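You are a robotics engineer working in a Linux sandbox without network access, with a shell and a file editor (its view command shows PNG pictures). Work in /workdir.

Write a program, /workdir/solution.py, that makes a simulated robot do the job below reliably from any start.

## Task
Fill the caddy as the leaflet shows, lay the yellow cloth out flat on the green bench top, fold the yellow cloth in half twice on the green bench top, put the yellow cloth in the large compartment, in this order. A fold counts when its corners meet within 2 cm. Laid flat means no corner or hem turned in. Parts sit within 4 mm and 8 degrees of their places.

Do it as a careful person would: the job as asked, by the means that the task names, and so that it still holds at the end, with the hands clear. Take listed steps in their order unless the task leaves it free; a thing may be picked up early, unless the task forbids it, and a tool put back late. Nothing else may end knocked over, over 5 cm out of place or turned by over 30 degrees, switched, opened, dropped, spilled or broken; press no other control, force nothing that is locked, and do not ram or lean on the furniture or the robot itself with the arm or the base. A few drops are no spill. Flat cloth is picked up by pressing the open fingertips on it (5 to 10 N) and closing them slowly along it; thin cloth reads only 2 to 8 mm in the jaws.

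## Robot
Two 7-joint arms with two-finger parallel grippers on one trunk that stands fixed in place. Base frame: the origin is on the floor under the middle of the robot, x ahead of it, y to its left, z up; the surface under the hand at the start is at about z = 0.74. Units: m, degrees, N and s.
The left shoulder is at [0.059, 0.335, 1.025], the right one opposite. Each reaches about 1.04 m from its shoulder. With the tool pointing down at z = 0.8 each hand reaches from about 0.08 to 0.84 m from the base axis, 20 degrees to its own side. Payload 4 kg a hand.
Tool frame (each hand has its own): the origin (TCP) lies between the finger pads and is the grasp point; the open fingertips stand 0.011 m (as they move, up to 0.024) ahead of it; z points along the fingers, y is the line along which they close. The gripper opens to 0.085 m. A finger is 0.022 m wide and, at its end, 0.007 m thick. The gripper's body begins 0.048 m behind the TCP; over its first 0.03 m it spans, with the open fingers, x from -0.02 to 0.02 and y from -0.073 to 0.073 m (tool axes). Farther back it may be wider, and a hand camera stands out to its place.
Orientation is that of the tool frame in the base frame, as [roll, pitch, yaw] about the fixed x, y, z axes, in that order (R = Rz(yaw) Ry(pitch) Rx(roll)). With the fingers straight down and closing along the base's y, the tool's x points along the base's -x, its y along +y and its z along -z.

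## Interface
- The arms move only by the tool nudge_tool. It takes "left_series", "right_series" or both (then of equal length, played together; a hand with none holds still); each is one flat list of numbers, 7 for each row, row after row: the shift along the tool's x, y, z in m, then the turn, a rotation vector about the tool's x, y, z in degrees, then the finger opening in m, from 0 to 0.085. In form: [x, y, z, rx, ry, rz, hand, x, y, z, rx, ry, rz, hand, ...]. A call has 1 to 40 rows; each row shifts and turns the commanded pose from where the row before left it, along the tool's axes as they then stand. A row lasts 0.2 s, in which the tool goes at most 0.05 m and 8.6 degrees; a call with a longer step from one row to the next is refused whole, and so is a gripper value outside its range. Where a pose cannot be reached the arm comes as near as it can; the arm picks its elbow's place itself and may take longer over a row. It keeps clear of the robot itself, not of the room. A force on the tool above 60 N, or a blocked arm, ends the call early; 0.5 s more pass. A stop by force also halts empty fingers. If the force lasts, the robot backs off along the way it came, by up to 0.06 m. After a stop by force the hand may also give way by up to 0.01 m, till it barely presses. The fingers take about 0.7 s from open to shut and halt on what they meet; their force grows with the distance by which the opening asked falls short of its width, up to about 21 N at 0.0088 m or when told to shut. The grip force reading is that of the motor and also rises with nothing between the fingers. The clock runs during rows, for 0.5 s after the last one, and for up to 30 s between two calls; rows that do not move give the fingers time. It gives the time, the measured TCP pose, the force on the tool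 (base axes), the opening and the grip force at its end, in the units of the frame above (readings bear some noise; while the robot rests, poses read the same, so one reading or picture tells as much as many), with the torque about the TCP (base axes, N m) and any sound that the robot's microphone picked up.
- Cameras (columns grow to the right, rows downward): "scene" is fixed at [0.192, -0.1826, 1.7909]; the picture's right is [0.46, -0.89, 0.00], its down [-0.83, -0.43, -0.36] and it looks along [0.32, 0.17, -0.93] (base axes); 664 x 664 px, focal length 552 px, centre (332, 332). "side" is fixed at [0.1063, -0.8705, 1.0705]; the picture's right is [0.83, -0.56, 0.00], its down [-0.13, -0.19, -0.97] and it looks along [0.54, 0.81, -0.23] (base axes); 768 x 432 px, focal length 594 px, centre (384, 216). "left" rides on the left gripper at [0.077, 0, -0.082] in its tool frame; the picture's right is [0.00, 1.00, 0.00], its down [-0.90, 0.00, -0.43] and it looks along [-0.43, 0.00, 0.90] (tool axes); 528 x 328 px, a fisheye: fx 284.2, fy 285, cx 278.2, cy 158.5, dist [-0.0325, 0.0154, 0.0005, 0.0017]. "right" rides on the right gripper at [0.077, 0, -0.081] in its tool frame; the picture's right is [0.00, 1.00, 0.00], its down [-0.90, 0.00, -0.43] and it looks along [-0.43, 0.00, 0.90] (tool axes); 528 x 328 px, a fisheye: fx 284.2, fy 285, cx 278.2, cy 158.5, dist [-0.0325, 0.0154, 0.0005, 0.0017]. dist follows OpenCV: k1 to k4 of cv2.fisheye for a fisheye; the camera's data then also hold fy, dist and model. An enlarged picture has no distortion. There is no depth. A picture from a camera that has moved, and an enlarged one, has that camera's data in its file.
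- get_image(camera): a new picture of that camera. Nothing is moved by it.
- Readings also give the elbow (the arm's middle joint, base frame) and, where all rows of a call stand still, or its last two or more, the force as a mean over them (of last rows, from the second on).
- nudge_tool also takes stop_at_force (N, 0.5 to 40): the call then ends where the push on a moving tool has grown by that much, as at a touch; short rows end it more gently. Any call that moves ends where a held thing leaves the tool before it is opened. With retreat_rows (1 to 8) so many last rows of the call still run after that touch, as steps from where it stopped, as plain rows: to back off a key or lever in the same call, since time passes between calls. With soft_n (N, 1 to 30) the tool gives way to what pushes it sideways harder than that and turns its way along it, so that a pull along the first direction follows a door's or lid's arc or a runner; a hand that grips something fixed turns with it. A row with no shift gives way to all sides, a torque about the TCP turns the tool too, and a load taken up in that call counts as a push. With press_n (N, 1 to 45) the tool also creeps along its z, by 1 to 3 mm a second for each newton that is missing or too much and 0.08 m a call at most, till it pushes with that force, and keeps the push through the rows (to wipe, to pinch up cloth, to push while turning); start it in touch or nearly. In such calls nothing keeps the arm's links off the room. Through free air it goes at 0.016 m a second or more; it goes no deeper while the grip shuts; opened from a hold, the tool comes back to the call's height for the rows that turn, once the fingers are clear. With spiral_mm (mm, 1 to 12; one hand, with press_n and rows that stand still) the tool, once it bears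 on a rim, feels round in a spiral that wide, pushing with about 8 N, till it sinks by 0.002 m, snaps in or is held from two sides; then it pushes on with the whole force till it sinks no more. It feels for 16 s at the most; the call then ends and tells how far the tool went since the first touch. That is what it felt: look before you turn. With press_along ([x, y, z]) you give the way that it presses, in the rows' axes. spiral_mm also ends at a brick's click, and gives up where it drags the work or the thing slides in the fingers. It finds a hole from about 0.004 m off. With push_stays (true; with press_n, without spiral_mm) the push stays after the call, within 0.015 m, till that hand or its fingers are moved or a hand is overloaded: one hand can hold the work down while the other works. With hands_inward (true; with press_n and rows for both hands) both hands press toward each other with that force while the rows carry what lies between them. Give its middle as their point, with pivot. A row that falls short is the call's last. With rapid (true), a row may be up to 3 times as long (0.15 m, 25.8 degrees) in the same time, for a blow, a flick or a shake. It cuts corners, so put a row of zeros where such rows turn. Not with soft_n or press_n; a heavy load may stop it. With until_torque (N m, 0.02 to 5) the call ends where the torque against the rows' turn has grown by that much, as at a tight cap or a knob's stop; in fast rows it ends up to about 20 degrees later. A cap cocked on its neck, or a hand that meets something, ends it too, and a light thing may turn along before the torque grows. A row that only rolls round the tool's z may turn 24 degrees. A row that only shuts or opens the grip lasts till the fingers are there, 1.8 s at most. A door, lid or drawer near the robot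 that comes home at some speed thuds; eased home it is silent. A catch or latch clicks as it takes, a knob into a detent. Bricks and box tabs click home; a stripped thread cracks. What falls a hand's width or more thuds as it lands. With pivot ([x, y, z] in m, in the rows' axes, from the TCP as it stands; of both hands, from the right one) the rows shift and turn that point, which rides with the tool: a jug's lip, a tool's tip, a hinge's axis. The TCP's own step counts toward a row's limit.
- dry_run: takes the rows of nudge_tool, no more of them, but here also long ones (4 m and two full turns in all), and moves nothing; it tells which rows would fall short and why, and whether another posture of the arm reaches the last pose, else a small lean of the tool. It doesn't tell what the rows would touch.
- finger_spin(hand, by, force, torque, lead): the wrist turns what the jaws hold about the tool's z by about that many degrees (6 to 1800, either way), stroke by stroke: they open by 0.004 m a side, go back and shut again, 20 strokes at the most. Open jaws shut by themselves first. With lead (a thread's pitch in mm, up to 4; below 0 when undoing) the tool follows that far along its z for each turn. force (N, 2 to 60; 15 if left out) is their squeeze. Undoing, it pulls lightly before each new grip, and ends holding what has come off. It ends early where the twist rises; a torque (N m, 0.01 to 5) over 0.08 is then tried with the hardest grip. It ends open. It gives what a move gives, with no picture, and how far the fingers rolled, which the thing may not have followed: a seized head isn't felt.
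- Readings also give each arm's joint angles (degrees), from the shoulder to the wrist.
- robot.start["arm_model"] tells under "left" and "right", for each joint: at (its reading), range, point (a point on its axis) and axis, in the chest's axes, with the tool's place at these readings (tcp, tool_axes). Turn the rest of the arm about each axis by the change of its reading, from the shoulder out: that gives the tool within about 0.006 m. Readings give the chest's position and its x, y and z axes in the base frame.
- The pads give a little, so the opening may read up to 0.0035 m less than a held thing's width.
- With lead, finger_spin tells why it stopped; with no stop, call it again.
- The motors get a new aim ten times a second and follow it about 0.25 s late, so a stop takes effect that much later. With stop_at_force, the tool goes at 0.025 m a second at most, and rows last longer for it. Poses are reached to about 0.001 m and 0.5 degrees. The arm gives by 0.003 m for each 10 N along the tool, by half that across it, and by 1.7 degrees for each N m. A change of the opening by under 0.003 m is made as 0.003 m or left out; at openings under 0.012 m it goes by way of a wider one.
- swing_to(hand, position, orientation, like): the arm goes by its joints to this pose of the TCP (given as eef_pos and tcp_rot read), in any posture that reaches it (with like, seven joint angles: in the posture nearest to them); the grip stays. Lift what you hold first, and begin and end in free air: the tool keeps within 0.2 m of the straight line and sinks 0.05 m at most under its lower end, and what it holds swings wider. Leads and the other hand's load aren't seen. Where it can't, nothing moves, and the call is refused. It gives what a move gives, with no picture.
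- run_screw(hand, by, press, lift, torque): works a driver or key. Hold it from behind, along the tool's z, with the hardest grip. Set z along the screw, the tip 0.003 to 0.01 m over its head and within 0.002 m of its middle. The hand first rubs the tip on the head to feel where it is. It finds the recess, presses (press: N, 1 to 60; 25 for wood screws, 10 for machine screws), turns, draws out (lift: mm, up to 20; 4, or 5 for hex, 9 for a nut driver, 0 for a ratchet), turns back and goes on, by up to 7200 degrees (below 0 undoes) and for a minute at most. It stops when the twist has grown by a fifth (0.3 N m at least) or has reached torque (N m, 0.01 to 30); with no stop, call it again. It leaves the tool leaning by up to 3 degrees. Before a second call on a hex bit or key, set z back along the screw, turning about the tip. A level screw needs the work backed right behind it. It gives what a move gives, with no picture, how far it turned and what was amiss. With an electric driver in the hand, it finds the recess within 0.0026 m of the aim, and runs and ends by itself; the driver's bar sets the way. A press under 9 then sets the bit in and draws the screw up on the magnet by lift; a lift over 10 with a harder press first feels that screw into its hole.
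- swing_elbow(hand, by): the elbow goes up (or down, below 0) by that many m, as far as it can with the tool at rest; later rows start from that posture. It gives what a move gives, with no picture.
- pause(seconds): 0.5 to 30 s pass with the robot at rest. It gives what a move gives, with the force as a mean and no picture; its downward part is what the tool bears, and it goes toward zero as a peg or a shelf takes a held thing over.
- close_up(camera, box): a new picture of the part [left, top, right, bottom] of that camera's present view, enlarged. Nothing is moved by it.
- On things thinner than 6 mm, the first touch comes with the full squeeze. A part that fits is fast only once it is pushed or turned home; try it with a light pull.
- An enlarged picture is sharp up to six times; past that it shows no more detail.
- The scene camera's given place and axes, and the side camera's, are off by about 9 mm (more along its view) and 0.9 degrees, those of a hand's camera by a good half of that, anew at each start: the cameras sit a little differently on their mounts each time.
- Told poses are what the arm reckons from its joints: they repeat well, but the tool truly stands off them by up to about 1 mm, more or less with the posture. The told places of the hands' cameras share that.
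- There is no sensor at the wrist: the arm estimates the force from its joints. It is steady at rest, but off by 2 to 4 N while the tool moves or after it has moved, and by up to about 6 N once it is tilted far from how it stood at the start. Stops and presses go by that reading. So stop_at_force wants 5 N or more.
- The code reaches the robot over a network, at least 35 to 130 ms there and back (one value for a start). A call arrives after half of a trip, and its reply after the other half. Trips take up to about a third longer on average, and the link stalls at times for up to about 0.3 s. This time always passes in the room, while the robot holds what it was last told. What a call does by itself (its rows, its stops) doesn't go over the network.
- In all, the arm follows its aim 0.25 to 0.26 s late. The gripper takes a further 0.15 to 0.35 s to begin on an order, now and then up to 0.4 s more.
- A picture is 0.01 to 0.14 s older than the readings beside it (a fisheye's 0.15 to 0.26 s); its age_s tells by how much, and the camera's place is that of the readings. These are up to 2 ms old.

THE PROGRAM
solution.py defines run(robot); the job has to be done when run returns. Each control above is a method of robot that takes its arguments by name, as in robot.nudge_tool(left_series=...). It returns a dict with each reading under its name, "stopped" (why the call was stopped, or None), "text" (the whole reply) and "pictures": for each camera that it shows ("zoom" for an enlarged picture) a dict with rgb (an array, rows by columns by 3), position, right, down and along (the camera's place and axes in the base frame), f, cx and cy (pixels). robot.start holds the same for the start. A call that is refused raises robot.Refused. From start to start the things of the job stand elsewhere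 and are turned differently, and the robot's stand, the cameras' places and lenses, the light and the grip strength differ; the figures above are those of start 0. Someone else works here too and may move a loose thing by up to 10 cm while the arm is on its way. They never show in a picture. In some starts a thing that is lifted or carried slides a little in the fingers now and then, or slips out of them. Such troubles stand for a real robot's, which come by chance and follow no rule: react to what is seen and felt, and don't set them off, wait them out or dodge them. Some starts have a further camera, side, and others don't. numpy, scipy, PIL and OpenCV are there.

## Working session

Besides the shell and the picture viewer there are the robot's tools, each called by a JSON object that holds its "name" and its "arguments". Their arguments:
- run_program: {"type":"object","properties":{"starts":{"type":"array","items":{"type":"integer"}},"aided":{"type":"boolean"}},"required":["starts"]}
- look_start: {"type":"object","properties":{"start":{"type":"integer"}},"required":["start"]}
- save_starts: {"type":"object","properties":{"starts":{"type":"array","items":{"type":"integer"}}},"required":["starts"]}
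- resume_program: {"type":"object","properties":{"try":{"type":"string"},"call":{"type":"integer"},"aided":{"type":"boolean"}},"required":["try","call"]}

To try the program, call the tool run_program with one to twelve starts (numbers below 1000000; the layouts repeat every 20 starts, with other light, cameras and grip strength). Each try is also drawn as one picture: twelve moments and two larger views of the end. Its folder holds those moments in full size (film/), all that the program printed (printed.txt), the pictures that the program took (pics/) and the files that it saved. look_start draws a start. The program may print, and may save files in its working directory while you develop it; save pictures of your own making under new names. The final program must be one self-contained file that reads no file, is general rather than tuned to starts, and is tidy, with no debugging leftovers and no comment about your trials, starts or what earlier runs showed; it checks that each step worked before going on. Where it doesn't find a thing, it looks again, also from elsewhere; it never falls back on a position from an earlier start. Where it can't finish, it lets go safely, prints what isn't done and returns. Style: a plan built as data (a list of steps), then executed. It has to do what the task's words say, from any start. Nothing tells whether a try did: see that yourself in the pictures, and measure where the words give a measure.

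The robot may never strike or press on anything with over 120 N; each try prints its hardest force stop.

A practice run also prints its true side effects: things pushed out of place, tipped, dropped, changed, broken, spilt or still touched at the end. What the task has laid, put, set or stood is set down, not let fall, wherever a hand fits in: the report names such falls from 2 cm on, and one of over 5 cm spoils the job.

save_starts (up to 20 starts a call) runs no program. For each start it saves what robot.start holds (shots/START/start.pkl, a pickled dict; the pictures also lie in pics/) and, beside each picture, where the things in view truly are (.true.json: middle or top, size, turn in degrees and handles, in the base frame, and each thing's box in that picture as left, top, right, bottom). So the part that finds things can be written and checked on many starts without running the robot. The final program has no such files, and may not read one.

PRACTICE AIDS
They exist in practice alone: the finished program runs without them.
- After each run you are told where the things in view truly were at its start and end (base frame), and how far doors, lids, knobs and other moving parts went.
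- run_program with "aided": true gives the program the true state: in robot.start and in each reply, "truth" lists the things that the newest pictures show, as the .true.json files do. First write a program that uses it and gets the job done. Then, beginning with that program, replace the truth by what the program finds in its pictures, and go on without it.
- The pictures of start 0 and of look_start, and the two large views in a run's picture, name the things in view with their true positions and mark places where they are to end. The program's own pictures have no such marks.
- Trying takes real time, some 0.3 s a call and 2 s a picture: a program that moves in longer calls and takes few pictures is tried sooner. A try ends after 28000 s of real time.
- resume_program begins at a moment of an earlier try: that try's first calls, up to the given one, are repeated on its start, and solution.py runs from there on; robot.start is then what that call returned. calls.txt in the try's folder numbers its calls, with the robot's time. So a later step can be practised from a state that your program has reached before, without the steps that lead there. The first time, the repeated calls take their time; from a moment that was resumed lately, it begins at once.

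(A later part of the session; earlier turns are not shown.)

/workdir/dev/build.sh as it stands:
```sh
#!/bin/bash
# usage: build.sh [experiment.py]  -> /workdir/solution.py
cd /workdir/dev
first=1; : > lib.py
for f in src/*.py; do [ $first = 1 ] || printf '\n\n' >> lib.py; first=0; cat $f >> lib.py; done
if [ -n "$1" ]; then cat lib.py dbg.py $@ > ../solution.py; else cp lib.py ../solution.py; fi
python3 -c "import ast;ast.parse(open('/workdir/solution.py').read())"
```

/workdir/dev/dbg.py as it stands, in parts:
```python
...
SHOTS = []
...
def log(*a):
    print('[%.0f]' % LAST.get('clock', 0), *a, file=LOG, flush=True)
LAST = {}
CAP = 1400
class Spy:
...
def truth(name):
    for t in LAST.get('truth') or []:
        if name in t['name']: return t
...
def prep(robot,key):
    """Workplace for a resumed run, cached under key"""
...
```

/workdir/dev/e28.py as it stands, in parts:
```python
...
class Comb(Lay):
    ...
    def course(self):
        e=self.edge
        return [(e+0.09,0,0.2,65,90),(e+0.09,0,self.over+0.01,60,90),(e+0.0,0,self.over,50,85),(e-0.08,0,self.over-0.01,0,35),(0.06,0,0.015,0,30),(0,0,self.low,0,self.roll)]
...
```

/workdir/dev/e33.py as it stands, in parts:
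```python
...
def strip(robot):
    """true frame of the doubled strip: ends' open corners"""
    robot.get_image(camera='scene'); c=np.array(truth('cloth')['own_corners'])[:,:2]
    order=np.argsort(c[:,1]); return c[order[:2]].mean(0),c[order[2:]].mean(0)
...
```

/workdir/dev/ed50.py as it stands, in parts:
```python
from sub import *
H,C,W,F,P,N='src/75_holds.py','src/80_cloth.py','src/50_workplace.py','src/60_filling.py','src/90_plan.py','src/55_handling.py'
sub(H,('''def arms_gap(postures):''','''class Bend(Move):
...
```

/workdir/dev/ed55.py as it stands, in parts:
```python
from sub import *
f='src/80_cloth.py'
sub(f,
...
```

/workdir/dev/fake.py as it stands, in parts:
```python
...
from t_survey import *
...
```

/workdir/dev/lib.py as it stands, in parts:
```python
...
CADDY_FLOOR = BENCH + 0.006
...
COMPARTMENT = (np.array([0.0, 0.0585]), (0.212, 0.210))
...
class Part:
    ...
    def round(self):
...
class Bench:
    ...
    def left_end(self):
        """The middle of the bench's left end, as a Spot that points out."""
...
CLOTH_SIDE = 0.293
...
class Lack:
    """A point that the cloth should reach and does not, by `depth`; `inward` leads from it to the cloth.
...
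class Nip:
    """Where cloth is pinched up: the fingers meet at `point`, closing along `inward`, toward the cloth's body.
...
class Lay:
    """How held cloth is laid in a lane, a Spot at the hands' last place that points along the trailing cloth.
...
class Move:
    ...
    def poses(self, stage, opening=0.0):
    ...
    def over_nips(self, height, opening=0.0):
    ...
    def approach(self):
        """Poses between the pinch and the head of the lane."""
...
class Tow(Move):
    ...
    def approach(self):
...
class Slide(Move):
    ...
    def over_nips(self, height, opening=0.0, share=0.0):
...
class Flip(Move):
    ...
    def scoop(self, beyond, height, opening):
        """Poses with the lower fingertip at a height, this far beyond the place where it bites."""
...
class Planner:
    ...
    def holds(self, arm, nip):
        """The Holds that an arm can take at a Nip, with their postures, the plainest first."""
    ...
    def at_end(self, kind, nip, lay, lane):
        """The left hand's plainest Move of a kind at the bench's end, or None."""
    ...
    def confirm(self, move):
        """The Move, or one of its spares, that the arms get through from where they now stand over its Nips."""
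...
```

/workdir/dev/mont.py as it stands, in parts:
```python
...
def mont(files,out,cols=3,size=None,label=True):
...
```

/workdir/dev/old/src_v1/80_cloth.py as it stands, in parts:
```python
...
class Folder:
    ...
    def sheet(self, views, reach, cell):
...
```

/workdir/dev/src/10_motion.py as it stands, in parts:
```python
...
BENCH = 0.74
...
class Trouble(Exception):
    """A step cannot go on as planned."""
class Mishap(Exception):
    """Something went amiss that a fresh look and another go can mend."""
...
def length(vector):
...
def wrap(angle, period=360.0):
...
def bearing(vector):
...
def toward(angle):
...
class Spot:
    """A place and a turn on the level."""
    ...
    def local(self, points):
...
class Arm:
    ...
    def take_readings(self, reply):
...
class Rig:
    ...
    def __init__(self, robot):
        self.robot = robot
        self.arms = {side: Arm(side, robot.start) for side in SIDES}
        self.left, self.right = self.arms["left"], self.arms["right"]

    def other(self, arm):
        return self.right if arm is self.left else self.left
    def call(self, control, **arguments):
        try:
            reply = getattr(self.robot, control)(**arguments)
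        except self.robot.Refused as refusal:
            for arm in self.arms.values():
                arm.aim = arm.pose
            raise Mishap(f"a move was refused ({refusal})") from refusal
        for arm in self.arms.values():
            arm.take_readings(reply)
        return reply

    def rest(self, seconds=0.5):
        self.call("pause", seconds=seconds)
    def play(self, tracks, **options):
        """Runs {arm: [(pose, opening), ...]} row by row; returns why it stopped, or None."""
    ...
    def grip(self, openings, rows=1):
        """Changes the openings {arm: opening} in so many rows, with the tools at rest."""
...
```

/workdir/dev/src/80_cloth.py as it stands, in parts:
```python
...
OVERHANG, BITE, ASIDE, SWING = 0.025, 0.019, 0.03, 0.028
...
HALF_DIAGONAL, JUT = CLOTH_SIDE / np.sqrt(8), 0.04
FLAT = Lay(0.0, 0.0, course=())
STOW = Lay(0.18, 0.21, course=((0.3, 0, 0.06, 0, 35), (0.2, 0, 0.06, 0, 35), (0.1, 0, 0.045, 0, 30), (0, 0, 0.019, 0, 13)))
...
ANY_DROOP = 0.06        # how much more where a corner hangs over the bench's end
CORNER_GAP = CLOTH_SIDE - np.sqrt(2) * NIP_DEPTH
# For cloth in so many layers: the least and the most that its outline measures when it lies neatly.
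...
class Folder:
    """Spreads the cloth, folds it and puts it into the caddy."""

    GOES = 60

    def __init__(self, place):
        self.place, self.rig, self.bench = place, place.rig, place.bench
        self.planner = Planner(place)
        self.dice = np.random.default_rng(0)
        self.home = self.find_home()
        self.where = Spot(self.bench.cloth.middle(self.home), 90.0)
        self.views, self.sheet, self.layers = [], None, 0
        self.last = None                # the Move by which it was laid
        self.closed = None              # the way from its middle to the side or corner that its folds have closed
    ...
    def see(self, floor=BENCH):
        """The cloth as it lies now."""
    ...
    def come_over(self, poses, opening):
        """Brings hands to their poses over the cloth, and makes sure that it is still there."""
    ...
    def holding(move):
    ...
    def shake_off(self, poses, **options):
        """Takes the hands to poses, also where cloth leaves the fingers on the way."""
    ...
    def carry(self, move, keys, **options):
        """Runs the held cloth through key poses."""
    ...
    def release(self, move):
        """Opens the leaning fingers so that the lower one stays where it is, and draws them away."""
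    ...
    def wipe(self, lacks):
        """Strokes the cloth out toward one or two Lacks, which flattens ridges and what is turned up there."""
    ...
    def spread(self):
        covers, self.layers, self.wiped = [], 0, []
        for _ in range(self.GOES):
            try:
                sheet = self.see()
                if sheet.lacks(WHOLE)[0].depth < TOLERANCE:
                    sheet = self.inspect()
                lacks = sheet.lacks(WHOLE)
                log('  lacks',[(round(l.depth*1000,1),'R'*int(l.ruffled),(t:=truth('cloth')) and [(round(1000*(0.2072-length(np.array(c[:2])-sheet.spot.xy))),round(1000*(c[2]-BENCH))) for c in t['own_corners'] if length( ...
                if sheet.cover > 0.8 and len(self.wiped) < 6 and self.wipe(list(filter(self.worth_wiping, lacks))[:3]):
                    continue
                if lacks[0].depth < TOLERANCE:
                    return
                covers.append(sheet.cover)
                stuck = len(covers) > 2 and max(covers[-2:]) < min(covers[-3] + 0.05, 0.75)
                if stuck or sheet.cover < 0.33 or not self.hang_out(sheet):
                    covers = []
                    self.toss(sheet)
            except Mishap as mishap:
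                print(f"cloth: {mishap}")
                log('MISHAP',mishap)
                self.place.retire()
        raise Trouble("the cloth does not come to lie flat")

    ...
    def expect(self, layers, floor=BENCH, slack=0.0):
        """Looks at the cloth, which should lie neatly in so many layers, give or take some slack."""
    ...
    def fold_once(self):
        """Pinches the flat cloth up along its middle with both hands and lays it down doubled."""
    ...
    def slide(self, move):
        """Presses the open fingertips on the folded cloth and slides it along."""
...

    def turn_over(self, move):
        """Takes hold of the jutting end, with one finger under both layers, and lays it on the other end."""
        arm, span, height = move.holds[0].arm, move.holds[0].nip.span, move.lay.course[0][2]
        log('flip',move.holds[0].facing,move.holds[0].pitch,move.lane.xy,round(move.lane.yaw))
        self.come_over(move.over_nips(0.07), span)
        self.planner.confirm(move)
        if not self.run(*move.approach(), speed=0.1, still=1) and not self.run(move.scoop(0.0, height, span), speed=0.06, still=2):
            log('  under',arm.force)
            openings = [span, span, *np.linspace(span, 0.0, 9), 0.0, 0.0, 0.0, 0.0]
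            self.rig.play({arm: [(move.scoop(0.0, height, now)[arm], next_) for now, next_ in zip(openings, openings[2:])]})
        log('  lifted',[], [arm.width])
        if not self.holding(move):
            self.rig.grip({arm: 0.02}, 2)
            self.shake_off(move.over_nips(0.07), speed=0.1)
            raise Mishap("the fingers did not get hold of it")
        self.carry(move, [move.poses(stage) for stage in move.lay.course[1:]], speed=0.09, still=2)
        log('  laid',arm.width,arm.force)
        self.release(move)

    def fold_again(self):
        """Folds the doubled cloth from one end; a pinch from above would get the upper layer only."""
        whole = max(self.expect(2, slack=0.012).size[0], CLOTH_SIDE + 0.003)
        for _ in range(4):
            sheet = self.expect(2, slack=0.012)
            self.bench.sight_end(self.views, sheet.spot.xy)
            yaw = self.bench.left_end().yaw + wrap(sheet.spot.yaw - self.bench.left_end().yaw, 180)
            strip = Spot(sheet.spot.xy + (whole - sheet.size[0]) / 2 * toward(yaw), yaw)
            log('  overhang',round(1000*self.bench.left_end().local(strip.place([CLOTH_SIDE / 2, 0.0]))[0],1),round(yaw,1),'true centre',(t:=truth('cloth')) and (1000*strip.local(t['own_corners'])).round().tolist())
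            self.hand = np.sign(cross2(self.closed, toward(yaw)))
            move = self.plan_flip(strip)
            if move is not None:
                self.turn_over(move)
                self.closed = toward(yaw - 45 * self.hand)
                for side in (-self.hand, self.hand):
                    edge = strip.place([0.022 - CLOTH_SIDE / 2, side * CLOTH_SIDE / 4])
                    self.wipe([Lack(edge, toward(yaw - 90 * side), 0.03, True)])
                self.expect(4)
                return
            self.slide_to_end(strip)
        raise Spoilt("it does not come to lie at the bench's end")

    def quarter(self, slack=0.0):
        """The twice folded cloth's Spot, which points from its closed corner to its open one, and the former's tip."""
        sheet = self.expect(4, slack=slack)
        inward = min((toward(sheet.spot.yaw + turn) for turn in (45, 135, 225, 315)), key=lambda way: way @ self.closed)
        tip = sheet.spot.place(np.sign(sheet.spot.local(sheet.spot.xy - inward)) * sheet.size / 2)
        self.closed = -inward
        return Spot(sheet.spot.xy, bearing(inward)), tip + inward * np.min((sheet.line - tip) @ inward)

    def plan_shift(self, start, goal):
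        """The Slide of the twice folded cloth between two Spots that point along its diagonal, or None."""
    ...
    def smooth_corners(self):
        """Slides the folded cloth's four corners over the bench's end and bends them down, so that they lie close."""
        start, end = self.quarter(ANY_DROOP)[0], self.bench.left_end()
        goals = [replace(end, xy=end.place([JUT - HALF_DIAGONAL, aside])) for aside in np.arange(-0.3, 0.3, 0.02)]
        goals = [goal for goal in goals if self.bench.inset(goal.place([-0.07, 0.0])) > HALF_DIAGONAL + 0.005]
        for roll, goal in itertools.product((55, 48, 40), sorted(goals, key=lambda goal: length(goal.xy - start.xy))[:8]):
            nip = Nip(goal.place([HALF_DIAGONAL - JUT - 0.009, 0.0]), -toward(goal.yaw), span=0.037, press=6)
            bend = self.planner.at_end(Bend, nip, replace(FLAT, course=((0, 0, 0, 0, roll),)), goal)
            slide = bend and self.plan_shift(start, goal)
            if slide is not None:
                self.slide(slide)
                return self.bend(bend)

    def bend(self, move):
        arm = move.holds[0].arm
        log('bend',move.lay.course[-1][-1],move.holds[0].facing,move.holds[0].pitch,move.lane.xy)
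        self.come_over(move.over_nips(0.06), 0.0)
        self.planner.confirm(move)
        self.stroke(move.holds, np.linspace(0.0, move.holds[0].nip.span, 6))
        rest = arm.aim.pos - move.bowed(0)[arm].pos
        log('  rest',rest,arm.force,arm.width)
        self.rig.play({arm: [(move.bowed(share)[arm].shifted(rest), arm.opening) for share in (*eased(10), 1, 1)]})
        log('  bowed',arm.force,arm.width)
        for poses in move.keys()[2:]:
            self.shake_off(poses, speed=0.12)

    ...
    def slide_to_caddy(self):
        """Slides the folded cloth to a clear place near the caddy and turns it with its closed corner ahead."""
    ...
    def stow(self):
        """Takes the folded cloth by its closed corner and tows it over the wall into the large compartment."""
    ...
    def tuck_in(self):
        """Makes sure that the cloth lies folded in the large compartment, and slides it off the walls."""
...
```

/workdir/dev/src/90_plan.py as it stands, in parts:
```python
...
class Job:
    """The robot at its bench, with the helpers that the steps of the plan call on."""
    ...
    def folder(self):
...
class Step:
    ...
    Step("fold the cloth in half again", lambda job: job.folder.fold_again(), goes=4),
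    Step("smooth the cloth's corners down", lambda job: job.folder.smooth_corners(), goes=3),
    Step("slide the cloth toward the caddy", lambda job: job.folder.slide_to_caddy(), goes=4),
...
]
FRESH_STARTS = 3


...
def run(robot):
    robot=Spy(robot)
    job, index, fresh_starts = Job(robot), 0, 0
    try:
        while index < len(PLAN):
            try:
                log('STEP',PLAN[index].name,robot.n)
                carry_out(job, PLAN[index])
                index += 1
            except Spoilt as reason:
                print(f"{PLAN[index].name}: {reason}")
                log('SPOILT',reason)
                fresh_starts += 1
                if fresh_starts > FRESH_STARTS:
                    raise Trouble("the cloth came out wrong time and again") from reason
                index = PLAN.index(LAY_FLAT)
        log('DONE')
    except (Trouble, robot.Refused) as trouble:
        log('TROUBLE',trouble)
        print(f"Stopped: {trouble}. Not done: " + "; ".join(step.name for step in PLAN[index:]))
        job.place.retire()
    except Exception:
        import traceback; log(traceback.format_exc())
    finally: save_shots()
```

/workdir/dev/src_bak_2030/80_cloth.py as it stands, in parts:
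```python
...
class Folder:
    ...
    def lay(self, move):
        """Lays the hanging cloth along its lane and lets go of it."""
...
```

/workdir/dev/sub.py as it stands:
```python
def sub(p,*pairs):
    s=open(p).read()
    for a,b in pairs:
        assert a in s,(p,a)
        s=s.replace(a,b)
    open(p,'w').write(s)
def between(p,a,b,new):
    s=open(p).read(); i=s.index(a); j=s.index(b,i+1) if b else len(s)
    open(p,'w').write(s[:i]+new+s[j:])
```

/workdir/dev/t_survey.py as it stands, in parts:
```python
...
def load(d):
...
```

```bash
cd /workdir/runs; for f in 13[5-9]_*/log.txt 14*/log.txt 15[01]*/log.txt; do awk -v n=$(dirname $f) '/  under/{u=1} u&&/lifted/{printf "%s:%s ", substr(n,10), $4; u=0; v=1} v&&/laid/{printf "(%s) ", $3; v=0}' $f; done; echo; cd ../dev; python gaps.py '150*' | cut -c1-250
```

```text
46:[0.0027] (0.0023) 46:[0.0023] (0.0023) 46:[0.0023] (0.0023) 46:[0.0023] (0.0023) 148:[0.0023] (0.0023) 148:[0.0023] (0.0027) 149:[0.0023] (0.0023) 150:[0.0024] (0.0024) 151:[0.0024] (0.0024) 152:[0.0025] (0.0025) 153:[0.0025] (0.0025) 153:[0.0025] (0.0025) 154:[0.0023] (0.0023) 154:[0.0023] (0.0023) 155:[0.0023] (0.0023) 155:[0.0023] (0.0023) 157:[0.0029] (0.0029) 157:[0.0023] (0.0023) 158:[0.0025] (0.0025) 159:[0.0022] (0.0022) 154:[0.003] (0.003) 154:[0.0027] (0.0027) 160:[0.0024] (0.0024) 161:[0.0023] (0.0023) 162:[0.0027] (0.0027) 163:[0.0026] (0.0026) 164:[0.0024] (0.0024) 165:[0.0024] (0.0024) 168:[0.0024] (0.0024) 168:[0.0024] (0.0024) 169:[0.0023] (0.0023) 170:[0.0027] (0.0025) 171:[0.003] (0.003) 154:[0.0023] (0.0023) 
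150_start160 #17/85 H xy29 3d29 z[8, 20, 1, 11] | #18/88 H xy29 3d29 z[10, 14, -10, 14] | #19/91 Q xy27 3d28 z[2, 2, 14, 9] | SPOILT
   
150_start161 #13/77 H xy9 3d15 z[13, 20, 8, 1] | #14/80 H xy10 3d15 z[4, 20, 8, -7] | #15/83 Q xy6 3d9 z[8, 7, 7, 15] | #16/86 Q xy15 3d25 z[-38, -44, -48, -28] | SPOILT
   
150_start162 #22/105 H xy4 3d13 z[1, 14, 17, 4] | #23/108 H xy5 3d13 z[1, 14, 5, -7] | #24/111 Q xy30 3d32 z[1, 16, 11, 22] |
150_start163 #11/95 H xy7 3d16 z[15, 17, 3, 1] | #12/98 H xy13 3d21 z[1, 17, 3, -16] | #13/101 Q xy17 3d25 z[6, 16, 3, 26] | #14/104 Q xy12 3d20 z[-18, -30, -33, -17] | #15/108 Q xy12 3d12 z[5, 3, 1, 6] | #16/112 Q xy12 3d12 z[4, 3, 1, 6] | SPOILT
   
150_start164 #12/73 H xy7 3d11 z[12, 10, 1, 1] | #13/76 H xy7 3d14 z[-2, 10, 1, -15] | #14/79 Q xy26 3d27 z[8, 3, 1, 14] | SPOILT
   
150_start165 #9/80 H xy9 3d21 z[5, 1, 1, 20] | #10/83 H xy7 3d31 z[5, 1, -15, 16] | #11/86 H xy13 3d31 z[5, 1, -19, 9] | #12/89 Q xy10 3d23 z[2, 1, 23, 1] | #13/92 Q xy28 3d29 z[-44, -47, -37, -40] | #14/96 Q xy9 3d12 z[2, 1, 13, 2] | #15/99 Q xy7 3d
150_start166
150_start167
150_start168 #9/76 H xy6 3d6 z[1, 1, 1, 2] | #10/79 H xy6 3d6 z[1, -16, -12, 2] | #11/82 Q xy19 3d24 z[1, 23, 10, 2] | SPOILT
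    #21/104 H xy9 3d21 z[10, 22, 3, 1] | #22/107 H xy10 3d20 z[3, 22, 3, -11] | #23/110 Q xy10 3d22 z[13, 12, 3, 23] | #24/113 Q xy17 3d30 z[-24, -31, -42, -17] | SPOILT
   
150_start169 #9/82 H xy11 3d21 z[11, 19, 1, 6] | #10/85 H xy11 3d21 z[3, 19, 1, -2] | #11/88 Q xy9 3d14 z[10, 8, 1, 13] | #12/91 Q xy26 3d30 z[-44, -41, -47, -33] | #13/95 Q xy10 3d12 z[4, 3, 1, 10] | #14/98 Q xy26 3d26 z[10, 13, 7, 16] |
150_start170 #8/75 H xy6 3d11 z[1, 11, 2, 1] | #9/78 H xy11 3d17 z[-20, -6, 2, 1] | #10/81 Q xy15 3d20 z[19, 5, 3, 1] | #11/84 Q xy21 3d26 z[-12, -17, -18, -28] | #12/88 Q xy19 3d19 z[8, 1, 2, 1] | #13/91 Q xy23 3d23 z[14, 7, 8, 7] |
150_start171 #6/60 H xy7 3d7 z[1, 5, 7, 5] | #7/63 H xy7 3d12 z[-17, -7, 7, 6] | #8/66 Q xy5 3d14 z[20, 10, 9, 6] | #9/69 Q xy13 3d27 z[7, -6, -11, -17] | #10/72 Q xy27 3d30 z[-31, -37, -40, -42] | #11/76 Q xy5 3d6 z[11, 9, 7, 5] | #12/80 Q xy6 3d7 z
   
```

```bash
cd /workdir/dev; cat > ed56.py <<'E'
from sub import *
f='src/80_cloth.py'
between(f,"    def turn_over(self, move):","    def fold_again(self):",'''    def scoop(self, move):
        """Shuts the fingers on what juts over the bench's end, with one of them under it."""
        arm, span, height = move.holds[0].arm, move.holds[0].nip.span, move.lay.course[0][2]
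        self.come_over(move.over_nips(0.07), span)
        self.planner.confirm(move)
        if self.run(*move.approach(), speed=0.1, still=1) or self.run(move.scoop(0.0, height, span), speed=0.06, still=2):
            self.unhand(move)
            raise Mishap("the fingers did not get under it")
        openings = [span, span, *np.linspace(span, 0.0, int(span / 0.007) + 1), 0.0, 0.0, 0.0, 0.0]
        self.rig.play({arm: [(move.scoop(0.0, height, now)[arm], next_) for now, next_ in zip(openings, openings[2:])]})
        log('  scooped',arm.width)

    def unhand(self, move):
        """Takes the fingers off what juts over the bench's end."""
        self.rig.grip({move.holds[0].arm: 0.02}, 2)
        self.shake_off(move.over_nips(0.07), speed=0.1)

    def turn_over(self, move):
        """Takes hold of the jutting end and lays it on the other end."""
        log('flip',move.holds[0].facing,move.holds[0].pitch,move.lane.xy,round(move.lane.yaw))
        self.scoop(move)
        if not self.holding(move):
            self.unhand(move)
            raise Mishap("the fingers did not get hold of it")
        self.carry(move, [move.poses(stage) for stage in move.lay.course[1:]], speed=0.09, still=2)
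        log('  laid',move.holds[0].arm.width,move.holds[0].arm.force)
        self.release(move)

''')
sub(f,
("""                self.closed = toward(yaw - 45 * self.hand)
                for side in (-self.hand, self.hand):
                    edge = strip.place([0.022 - CLOTH_SIDE / 2, side * CLOTH_SIDE / 4])
                    self.wipe([Lack(edge, toward(yaw - 90 * side), 0.03, True)])
                self.expect(4)
                return
""","""                self.closed = toward(yaw - 45 * self.hand)
                return
"""),
("    def quarter(self, slack=0.0):",'''    def smooth_hems(self):
        """Strokes the end that was laid over from its middle to both sides, as the fingers have left a pleat there."""
        lane = self.last.lane
        for side in (-self.hand, self.hand):
            edge = lane.place([0.022 - BITE, side * CLOTH_SIDE / 4 - self.hand * ASIDE])
            self.wipe([Lack(edge, toward(lane.yaw - 90 * side), 0.03, True)])
        self.expect(4)

    def quarter(self, slack=0.0):'''),
("""        start, end = self.quarter(ANY_DROOP)[0], self.bench.left_end()
""","""        start, end = self.quarter(ANY_DROOP)[0], self.bench.left_end()
        reach = start.local(self.sheet.line)[:, 0].max()
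"""),
("""            slide = bend and self.plan_shift(start, goal)
            if slide is not None:
                self.slide(slide)
                return self.bend(bend)
""","""            slide = bend and self.plan_shift(start, goal)
            if slide is not None:
                self.slide(slide)
                for bite in BITES:
                    self.count_corners(replace(goal, xy=goal.place([reach - bite, 0.0])))
                return self.bend(bend)

    def count_corners(self, lane):
        \"\"\"Pinches the jutting corners at a Spot close to their tips; the opening tells whether all four are there.\"\"\"
        move = self.planner.at_end(Flip, Nip(lane.xy, -toward(lane.yaw), span=0.08), FEEL, lane)
        if move is not None:
            self.rig.robot.get_image(camera='scene'); t=truth('cloth'); before=t and np.int32(1000*np.c_[lane.local(t['own_corners']),np.array(t['own_corners'])[:,2]-BENCH]).tolist()
            self.scoop(move)
            log('COUNT',move.holds[0].arm.width,before); self.rig.robot.get_image(camera='left')
            self.unhand(move)
"""),
("FLAT = Lay(","BITES = (0.018,)\nFEEL = Lay(0.0, 0.0, course=((0, 0, 0.008, 0, -45),), face=-1)\nFLAT = Lay("),
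("        for _ in range(self.GOES):\n            try:\n                sheet = self.see()","        while self.rig.clock < PATIENCE:\n            try:\n                sheet = self.see()"),
("""    GOES = 60

""",""),
("CORNER_GAP =","PATIENCE = 2700         # seconds after which the cloth is not laid out any more\nCORNER_GAP ="),
("the cloth does not come to lie flat","the cloth has not come right in the time allowed"),
)
sub('src/10_motion.py',
("""        self.left, self.right = self.arms["left"], self.arms["right"]
""","""        self.left, self.right = self.arms["left"], self.arms["right"]
        self.clock = 0.0
"""),
("""            arm.take_readings(reply)
        return reply
""","""            arm.take_readings(reply)
        self.clock = reply.get("clock", self.clock)
        return reply
"""))
sub('src/90_plan.py',
("""    Step("smooth the cloth's corners down\"""","""    Step("smooth the cloth's hems", lambda job: job.folder.smooth_hems(), goes=2),
    Step("smooth the cloth's corners down\""""),
("FRESH_STARTS = 3\n",""),
("    job, index, fresh_starts = Job(robot), 0, 0","    job, index = Job(robot), 0"),
("""                fresh_starts += 1
                if fresh_starts > FRESH_STARTS:
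                    raise Trouble("the cloth came out wrong time and again") from reason
""",""))
E
python ed56.py; cat > e53.py <<'E'
def report(robot,tag):
    robot.get_image(camera='scene'); t=truth('cloth')
    if t is None: log(tag,'unseen'); return
    c=np.array(t['own_corners']); lane=Spot(c[1,:2],bearing(c[:,:2].mean(0)-np.array(t['centre'][:2]))); q=np.int32(np.round(1000*np.c_[lane.local(c),c[:,2]-BENCH]))
    log(tag,q.tolist(),'xy',int(max(length((p-r)[:2]) for p in q for r in q)),'3d',int(max(length(p-r) for p in q for r in q)),'top',round(1000*(t['top_z']-BENCH)),'shot',len(SHOTS),'call',robot.n)
BITES=(0.022,0.016,0.010,0.005)
@exp
def run(robot):
    place=prep(robot,'154'); F=Folder(place); F.where=Spot(np.array([0.53,0.1]),90.0)
    F.fold_once(); F.fold_again(); F.smooth_hems(); report(robot,'folded')
    F.smooth_corners()
    F.slide_to_caddy(); report(robot,'slid')
    for _ in range(3):
        try: F.stow(); break
        except Mishap as m: log(m)
    report(robot,'stowed'); log('rel',wrap(F.see(CADDY_FLOOR).spot.yaw-place.bench.caddy.yaw,90),place.bench.caddy.local(F.sheet.spot.xy)-COMPARTMENT[0],'hand',F.hand)
    F.tuck_in()
E
./build.sh e53.py; cat t_bend.py | head -40
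```

```text
from fake import *
import sys
lib.log=lambda *a: None
for i in map(int,sys.argv[1:]):
    p=place_of(i); p.bench.seated=list(PARTS); F=Folder(p); t=time.time()
    for a in p.arms:
        home=Pose(a.around(a.sign*47,0.40,1.02),a.sign*110); a.aim=a.pose=home; a.joints=a.posture(home)
    got=[]; F.slide=lambda m: got.append(m); F.bend=lambda m: got.append(m); out=f'{i}'
    for way in (1,-1):
        tg=F.home+way*0.25*toward(90); arm=p.rig.left if tg[1]>-0.2 else p.rig.right
        v=p.viewpoint(arm,at_height(tg,BENCH),0.42,90*arm.sign,-15); out+=f' {arm.side[0]} h{v.heading:.0f} l{length(v.lean):.0f}'
    for hand in (1,-1):
        F.hand=hand; got.clear()
        F.slide_to_end(Spot(F.home,90.0+20)); g=Spot(got[-1].lane.xy,p.bench.left_end().yaw); f=F.plan_flip(g); out+=f' || x{g.xy[0]:.2f} flip p{f.holds[0].pitch}'
        t=time.time(); q=Spot(g.place([-0.073,0]),g.yaw-45*hand+180)
        F.quarter=lambda s=0:(q,None); got.clear()
        F.smooth_corners()
        if not got: out+=' NO BEND'; continue
        s,b=got; out+=f' slide {s.holds[0].arm.side[0]} p{s.holds[0].pitch} bend x{b.lane.xy[0]:.2f} f{b.holds[0].facing} p{b.holds[0].pitch} t{time.time()-t:.1f}'
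        q=b.lane; t=time.time()
        try:
            F.slide_to_caddy(); m=got[-1]
            turn=wrap(m.lane.yaw-bearing(m.holds[0].nip.inward)); b=Spot(m.lane.xy,q.yaw+turn); w=F.plan_tow(b.place([-0.1036,0]),toward(b.yaw))
            out+=f' berth turn {turn:.0f} p{m.holds[0].pitch} tow {w.holds[0].arm.side[0]} p{w.holds[0].pitch} t{time.time()-t:.1f}'
        except Spoilt as e: out+=' | '+str(e)
    print(out,flush=True)
```

```bash
cd /workdir/dev; sed -i 's/F.quarter=lambda s=0:(q,None); got.clear()/F.quarter=lambda s=0:(q,None); got.clear(); F.sheet=type("S",(),dict(line=q.place(np.array([[0.106,0.0]])))); C=[]; F.count_corners=lambda lane: C.append(F.planner.at_end(Flip, Nip(lane.xy, -toward(lane.yaw), span=0.08), FEEL, lane))/; s/        q=b.lane; t=time.time()/        out+=" count "+str(C[0] and C[0].holds[0].pitch); q=b.lane; t=time.time()/' t_bend.py; (timeout 250 python t_bend.py 0 1 2 3 4 5 6 7 8 9 > /tmp/a1 2>&1 & timeout 250 python t_bend.py 10 11 12 13 14 15 16 17 18 19 > /tmp/a2 2>&1; wait); cat /tmp/a1 /tmp/a2 | cut -c1-330
```

```text
Traceback (most recent call last):
  File "/workdir/dev/t_bend.py", line 1, in <module>
    from fake import *
  File "/workdir/dev/fake.py", line 2, in <module>
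    from t_survey import *
  File "/workdir/dev/t_survey.py", line 1, in <module>
    from util import *
  File "/workdir/dev/util.py", line 17, in <module>
    if os.path.exists('/workdir/my/a.png'): os.remove('/workdir/my/a.png')
                                            ~~~~~~~~~^^^^^^^^^^^^^^^^^^^^^
FileNotFoundError: [Errno 2] No such file or directory: '/workdir/my/a.png'
10 l h90 l15 l h90 l15 || x0.44 flip p10 slide l p0 bend x0.44 f-1 p20 t6.0 count 20 berth turn 6 p0 tow r p0 t3.2 || x0.42 flip p10 slide l p0 bend x0.44 f-1 p20 t3.9 count 20 berth turn -8 p0 tow r p0 t1.9
11 l h90 l15 l h90 l15 || x0.42 flip p0 slide l p0 bend x0.42 f1 p0 t0.3 count 0 berth turn -3 p0 tow r p-10 t2.4 || x0.44 flip p0 slide l p0 bend x0.44 f1 p0 t0.3 count 0 berth turn 14 p0 tow r p0 t2.3
12 l h90 l15 l h90 l15 || x0.47 flip p10 slide l p0 bend x0.49 f-1 p20 t4.5 count 20 berth turn -2 p0 tow r p0 t1.7 || x0.47 flip p20 slide l p0 bend x0.49 f-1 p20 t5.2 count 20 berth turn 16 p0 tow r p0 t2.8
13 l h90 l15 l h90 l15 || x0.43 flip p0 slide l p0 bend x0.43 f1 p0 t0.2 count 0 berth turn 6 p0 tow r p0 t2.0 || x0.43 flip p0 slide l p0 bend x0.43 f1 p0 t0.6 count 0 berth turn 26 p0 tow r p0 t3.1
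14 l h90 l15 l h90 l15 || x0.44 flip p0 slide l p0 bend x0.44 f-1 p10 t0.9 count 10 berth turn 8 p0 tow r p0 t3.3 || x0.42 flip p0 slide l p0 bend x0.44 f-1 p10 t0.7 count 10 berth turn 8 p0 tow r p0 t2.1
15 l h90 l15 l h120 l15 || x0.47 flip p0 slide l p0 bend x0.49 f1 p0 t0.5 count 0 berth turn -11 p0 tow r p0 t5.7 || x0.47 flip p0 slide l p0 bend x0.49 f1 p0 t0.6 count 0 berth turn 12 p0 tow r p10 t2.4
16 l h90 l15 l h90 l15 || x0.43 flip p0 slide l p0 bend x0.43 f-1 p10 t0.4 count 0 berth turn -4 p0 tow r p0 t1.3 || x0.43 flip p0 slide l p0 bend x0.43 f-1 p10 t0.4 count 0 berth turn -12 p0 tow r p0 t1.4
17 l h90 l15 l h90 l15 || x0.43 flip p0 slide l p0 bend x0.43 f-1 p10 t0.8 count 10 berth turn -11 p0 tow r p0 t1.4 || x0.43 flip p0 slide l p0 bend x0.43 f-1 p10 t0.4 count 10 berth turn 3 p0 tow r p0 t1.3
18 l h90 l15 l h90 l15 || x0.44 flip p0 slide l p0 bend x0.44 f1 p0 t0.3 count 0 berth turn -0 p0 tow r p0 t2.4 || x0.42 flip p0 slide l p0 bend x0.42 f1 p0 t0.4 count 0 berth turn -17 p0 tow r p0 t2.2
19 l h90 l15 l h90 l15 || x0.43 flip p0 slide l p0 bend x0.43 f1 p0 t0.4 count 0 berth turn 18 p0 tow r p0 t2.0 || x0.43 flip p0 slide l p0 bend x0.43 f1 p0 t0.2 count 0 berth turn 2 p0 tow r p0 t3.1
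```

{"name": "resume_program", "arguments": {"try": "145_start154", "call": 263, "aided": true}}

```text
start 154: the program ran to its end; ended at 840 s after 99 calls; force stops 0; side effects: none; picture: runs/156_start154/film.png
truly, at the start (base frame, m): wooden caddy middle [0.56, -0.269, 0.755], turned -118.0 degrees; divider middle [0.44, 0.359, 0.758], turned -98.0 degrees; cream shoe brush middle [0.553, 0.068, 0.759], turned 125.0 degrees; black shoe brush middle [0.518, 0.298, 0.759], turned -97.0 degrees; round dauber middle [0.484, 0.185, 0.758], turned 17.0 degrees; red wax tin middle [0.378, 0.358, 0.752], turned -162.0 degrees; yellow cloth middle [0.746, 0.346, 0.76], its own corners [[0.718, 0.352, 0.741], [0.755, 0.258, 0.742], [0.758, 0.422, 0.744], [0.704, 0.443, 0.742]], 26% lying open; green bench top top [0.68, 0.0, 0.74], turned -90.0 degrees; large compartment top [0.612, -0.297, 0.746], turned -118.0 degrees
truly, at the end (base frame, m): wooden caddy middle [0.558, -0.268, 0.755], turned -118.0 degrees; divider middle [0.512, -0.242, 0.764], turned -118.0 degrees; cream shoe brush middle [0.493, -0.201, 0.765], turned 62.0 degrees; black shoe brush middle [0.448, -0.177, 0.765], turned -118.0 degrees; round dauber middle [0.448, -0.287, 0.764], turned -11.0 degrees; red wax tin middle [0.404, -0.263, 0.758], turned -168.0 degrees; yellow cloth middle [0.436, 0.618, 0.739], its own corners [[0.437, 0.674, 0.684], [0.443, 0.653, 0.682], [0.437, 0.691, 0.7], [0.426, 0.669, 0.689]], 25% lying open; green bench top top [0.68, 0.0, 0.74], turned -90.0 degrees; large compartment top [0.61, -0.295, 0.746], turned -118.0 degrees
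```

```bash
cd /workdir; cat runs/156_start154/log.txt | cut -c1-220 | tail -n +14; cd dev; python - <<'E'
import pickle
from mont import mont
S=pickle.load(open('/workdir/runs/156_start154/shots.pkl','rb'))
I=[s['pic']['rgb'] for s in S if s['cam']!='scene'][8:]
mont(I,'/workdir/my/a.png',5,380)
E
```

```text
[669]   end shift 0.5 16 err -1.5
[669]   overhang -421.0 90.0 true centre [[-142.0, 65.0], [-144.0, 74.0], [148.0, 74.0], [135.0, 63.0]]
[669] slide left 1 0 [0.4195 0.081 ] [0.4375 0.528 ] 0
[677]   astray 0
[687]   ! 28 nudge_tool stopped in row 2 (left hand): the held thing left the tool; the commanded pose is now the measured one {}
[691] SEE 2 cover 0.50 size [296. 151.] lacks [77, 75, 72, 70]  | open 0.48 top 0.758 d 20 278 35 286 277 288
[691] expect 2 [296. 151.] lack 5 fill 0.957
[691]   end shift 0.5 33 err -1.0
[691]   overhang 26.5 90.3 true centre [[-144.0, 67.0], [-146.0, 77.0], [131.0, 74.0], [142.0, 66.0]]
[691] flip -1 0 [0.4098 0.4013] 90
[696]   astray 0
[705]   scooped 0.0027
[713]   laid 0.0027 [ 5.08 -3.28 -1.01]
[718] wipe [('left', 0, [0.431, 0.404])]
[730] wipe [('left', 0, [0.449, 0.405])]
[743] SEE 3 cover 0.26 size [155. 153.] lacks [206, 151, 150, 142]  | open 0.25 top 0.764 d 5 25 25 10 22 14
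[743] expect 4 [155. 153.] lack 2 fill 0.955
[743] folded [[-4, 4, 3], [0, 0, 1], [-9, 2, 24], [-2, 13, 3]] xy 13 3d 24 top 24 shot 13 call 53
[743] expect 4 [155. 153.] lack 2 fill 0.955
[743] slide left -1 0 [0.4312 0.4528] [0.4375 0.5854] -134
[749]   astray 0
[776]   scooped 0.0046
[776] COUNT 0.0046 [[13, 2, -9], [5, -2, -23], [12, 0, 18], [12, 11, -10]]
[790]   scooped 0.0
[790] COUNT 0.0 [[11, 2, -45], [-16, -3, -53], [27, 1, -18], [6, 13, -44]]
[805]   scooped 0.0
[805] COUNT 0.0 [[-1, 3, -48], [-23, -3, -53], [14, 0, -14], [-7, 14, -40]]
[819]   scooped 0.0
[819] COUNT 0.0 [[-5, 3, -48], [-28, -3, -53], [10, 0, -13], [-11, 14, -40]]
[822] bend 55 -1 10 [0.4375 0.5854]
[830]   rest [-0.0002 -0.0002 -0.0004] [-0.6 -2.1  7. ] 0.038
[832]   bowed [-1.98  2.42  5.11] 0.038
[840] SEE 4 cover 0.22 size [153. 152.] lacks [261, 190, 189, 148]  | open 0.25 top 0.763 d 22 42 27 13 23 24
[840] expect 4 [153. 152.] lack 54 fill 0.810
[840] Traceback (most recent call last):
  File "solution.py", line 2939, in run
    try: f(robot)
         ~^^^^^^^
  File "solution.py", line 2966, in run
    F.slide_to_caddy(); report(robot,'slid')
    ~~~~~~~~~~~~~~~~^^
  File "solution.py", line 2738, in slide_to_caddy
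    raise Spoilt("no hand can slide it toward the caddy")
<run_path>.Spoilt: no hand can slide it toward the caddy
```

View /workdir/my/a.png

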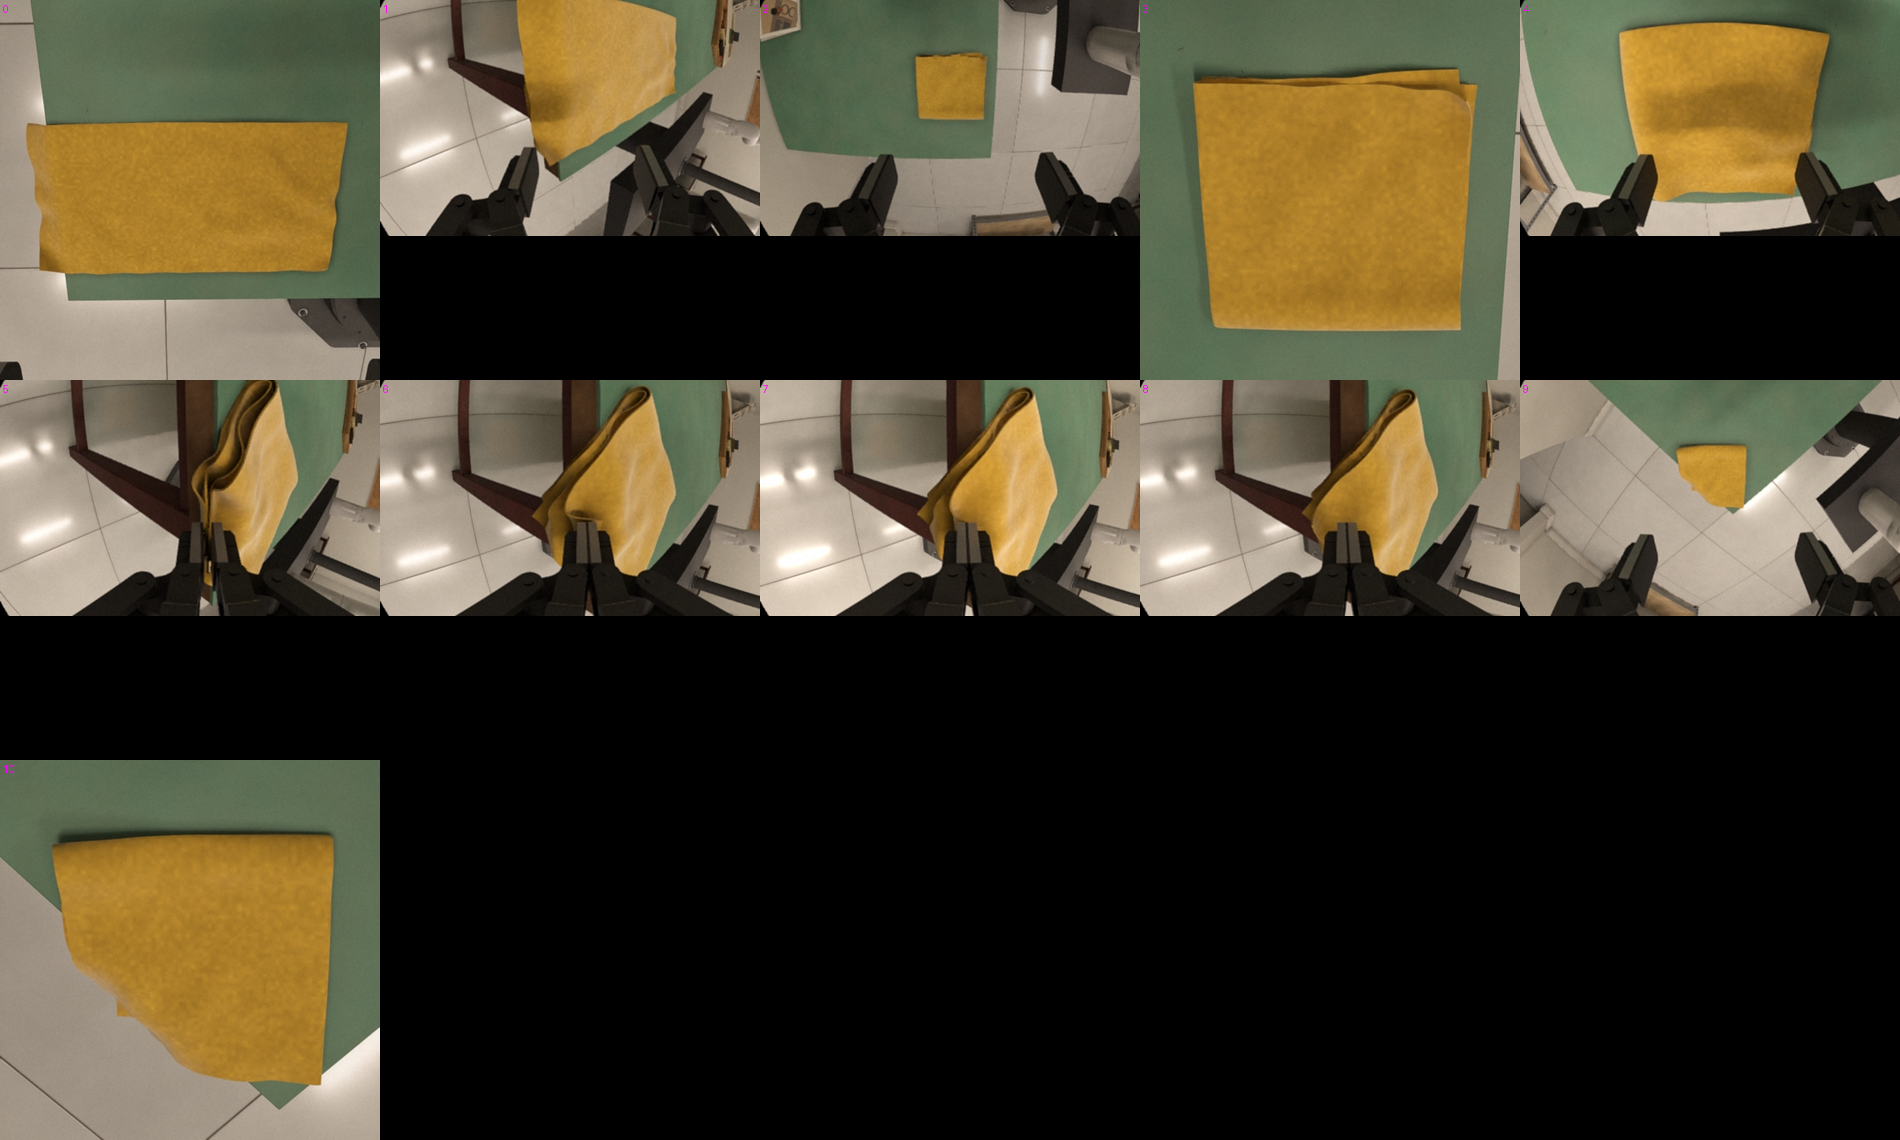

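```bash
cd /workdir/dev; cat > ed57.py <<'E'
from sub import *
f='src/80_cloth.py'
between(f,"    def count_corners(self, lane):","    def bend(self, move):","")
sub(f,
("""        reach = start.local(self.sheet.line)[:, 0].max()
""",""),
("""                for bite in BITES:
                    self.count_corners(replace(goal, xy=goal.place([reach - bite, 0.0])))
""",""),
("BITES = (0.018,)\nFEEL = Lay(0.0, 0.0, course=((0, 0, 0.008, 0, -45),), face=-1)\n",""))
E
python ed57.py; sed -i 's/^CAP = 1400/CAP = 1500/' dbg.py; ./build.sh empty.py; sed -n '/def smooth_corners/,/def bend/p' src/80_cloth.py
cp -r src src_bak_0540
```

```text
    def smooth_corners(self):
        """Slides the folded cloth's four corners over the bench's end and bends them down, so that they lie close."""
        start, end = self.quarter(ANY_DROOP)[0], self.bench.left_end()
        goals = [replace(end, xy=end.place([JUT - HALF_DIAGONAL, aside])) for aside in np.arange(-0.3, 0.3, 0.02)]
        goals = [goal for goal in goals if self.bench.inset(goal.place([-0.07, 0.0])) > HALF_DIAGONAL + 0.005]
        for roll, goal in itertools.product((55, 48, 40), sorted(goals, key=lambda goal: length(goal.xy - start.xy))[:8]):
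            nip = Nip(goal.place([HALF_DIAGONAL - JUT - 0.009, 0.0]), -toward(goal.yaw), span=0.037, press=6)
            bend = self.planner.at_end(Bend, nip, replace(FLAT, course=((0, 0, 0, 0, roll),)), goal)
            slide = bend and self.plan_shift(start, goal)
            if slide is not None:
                self.slide(slide)
                return self.bend(bend)

    def bend(self, move):
```

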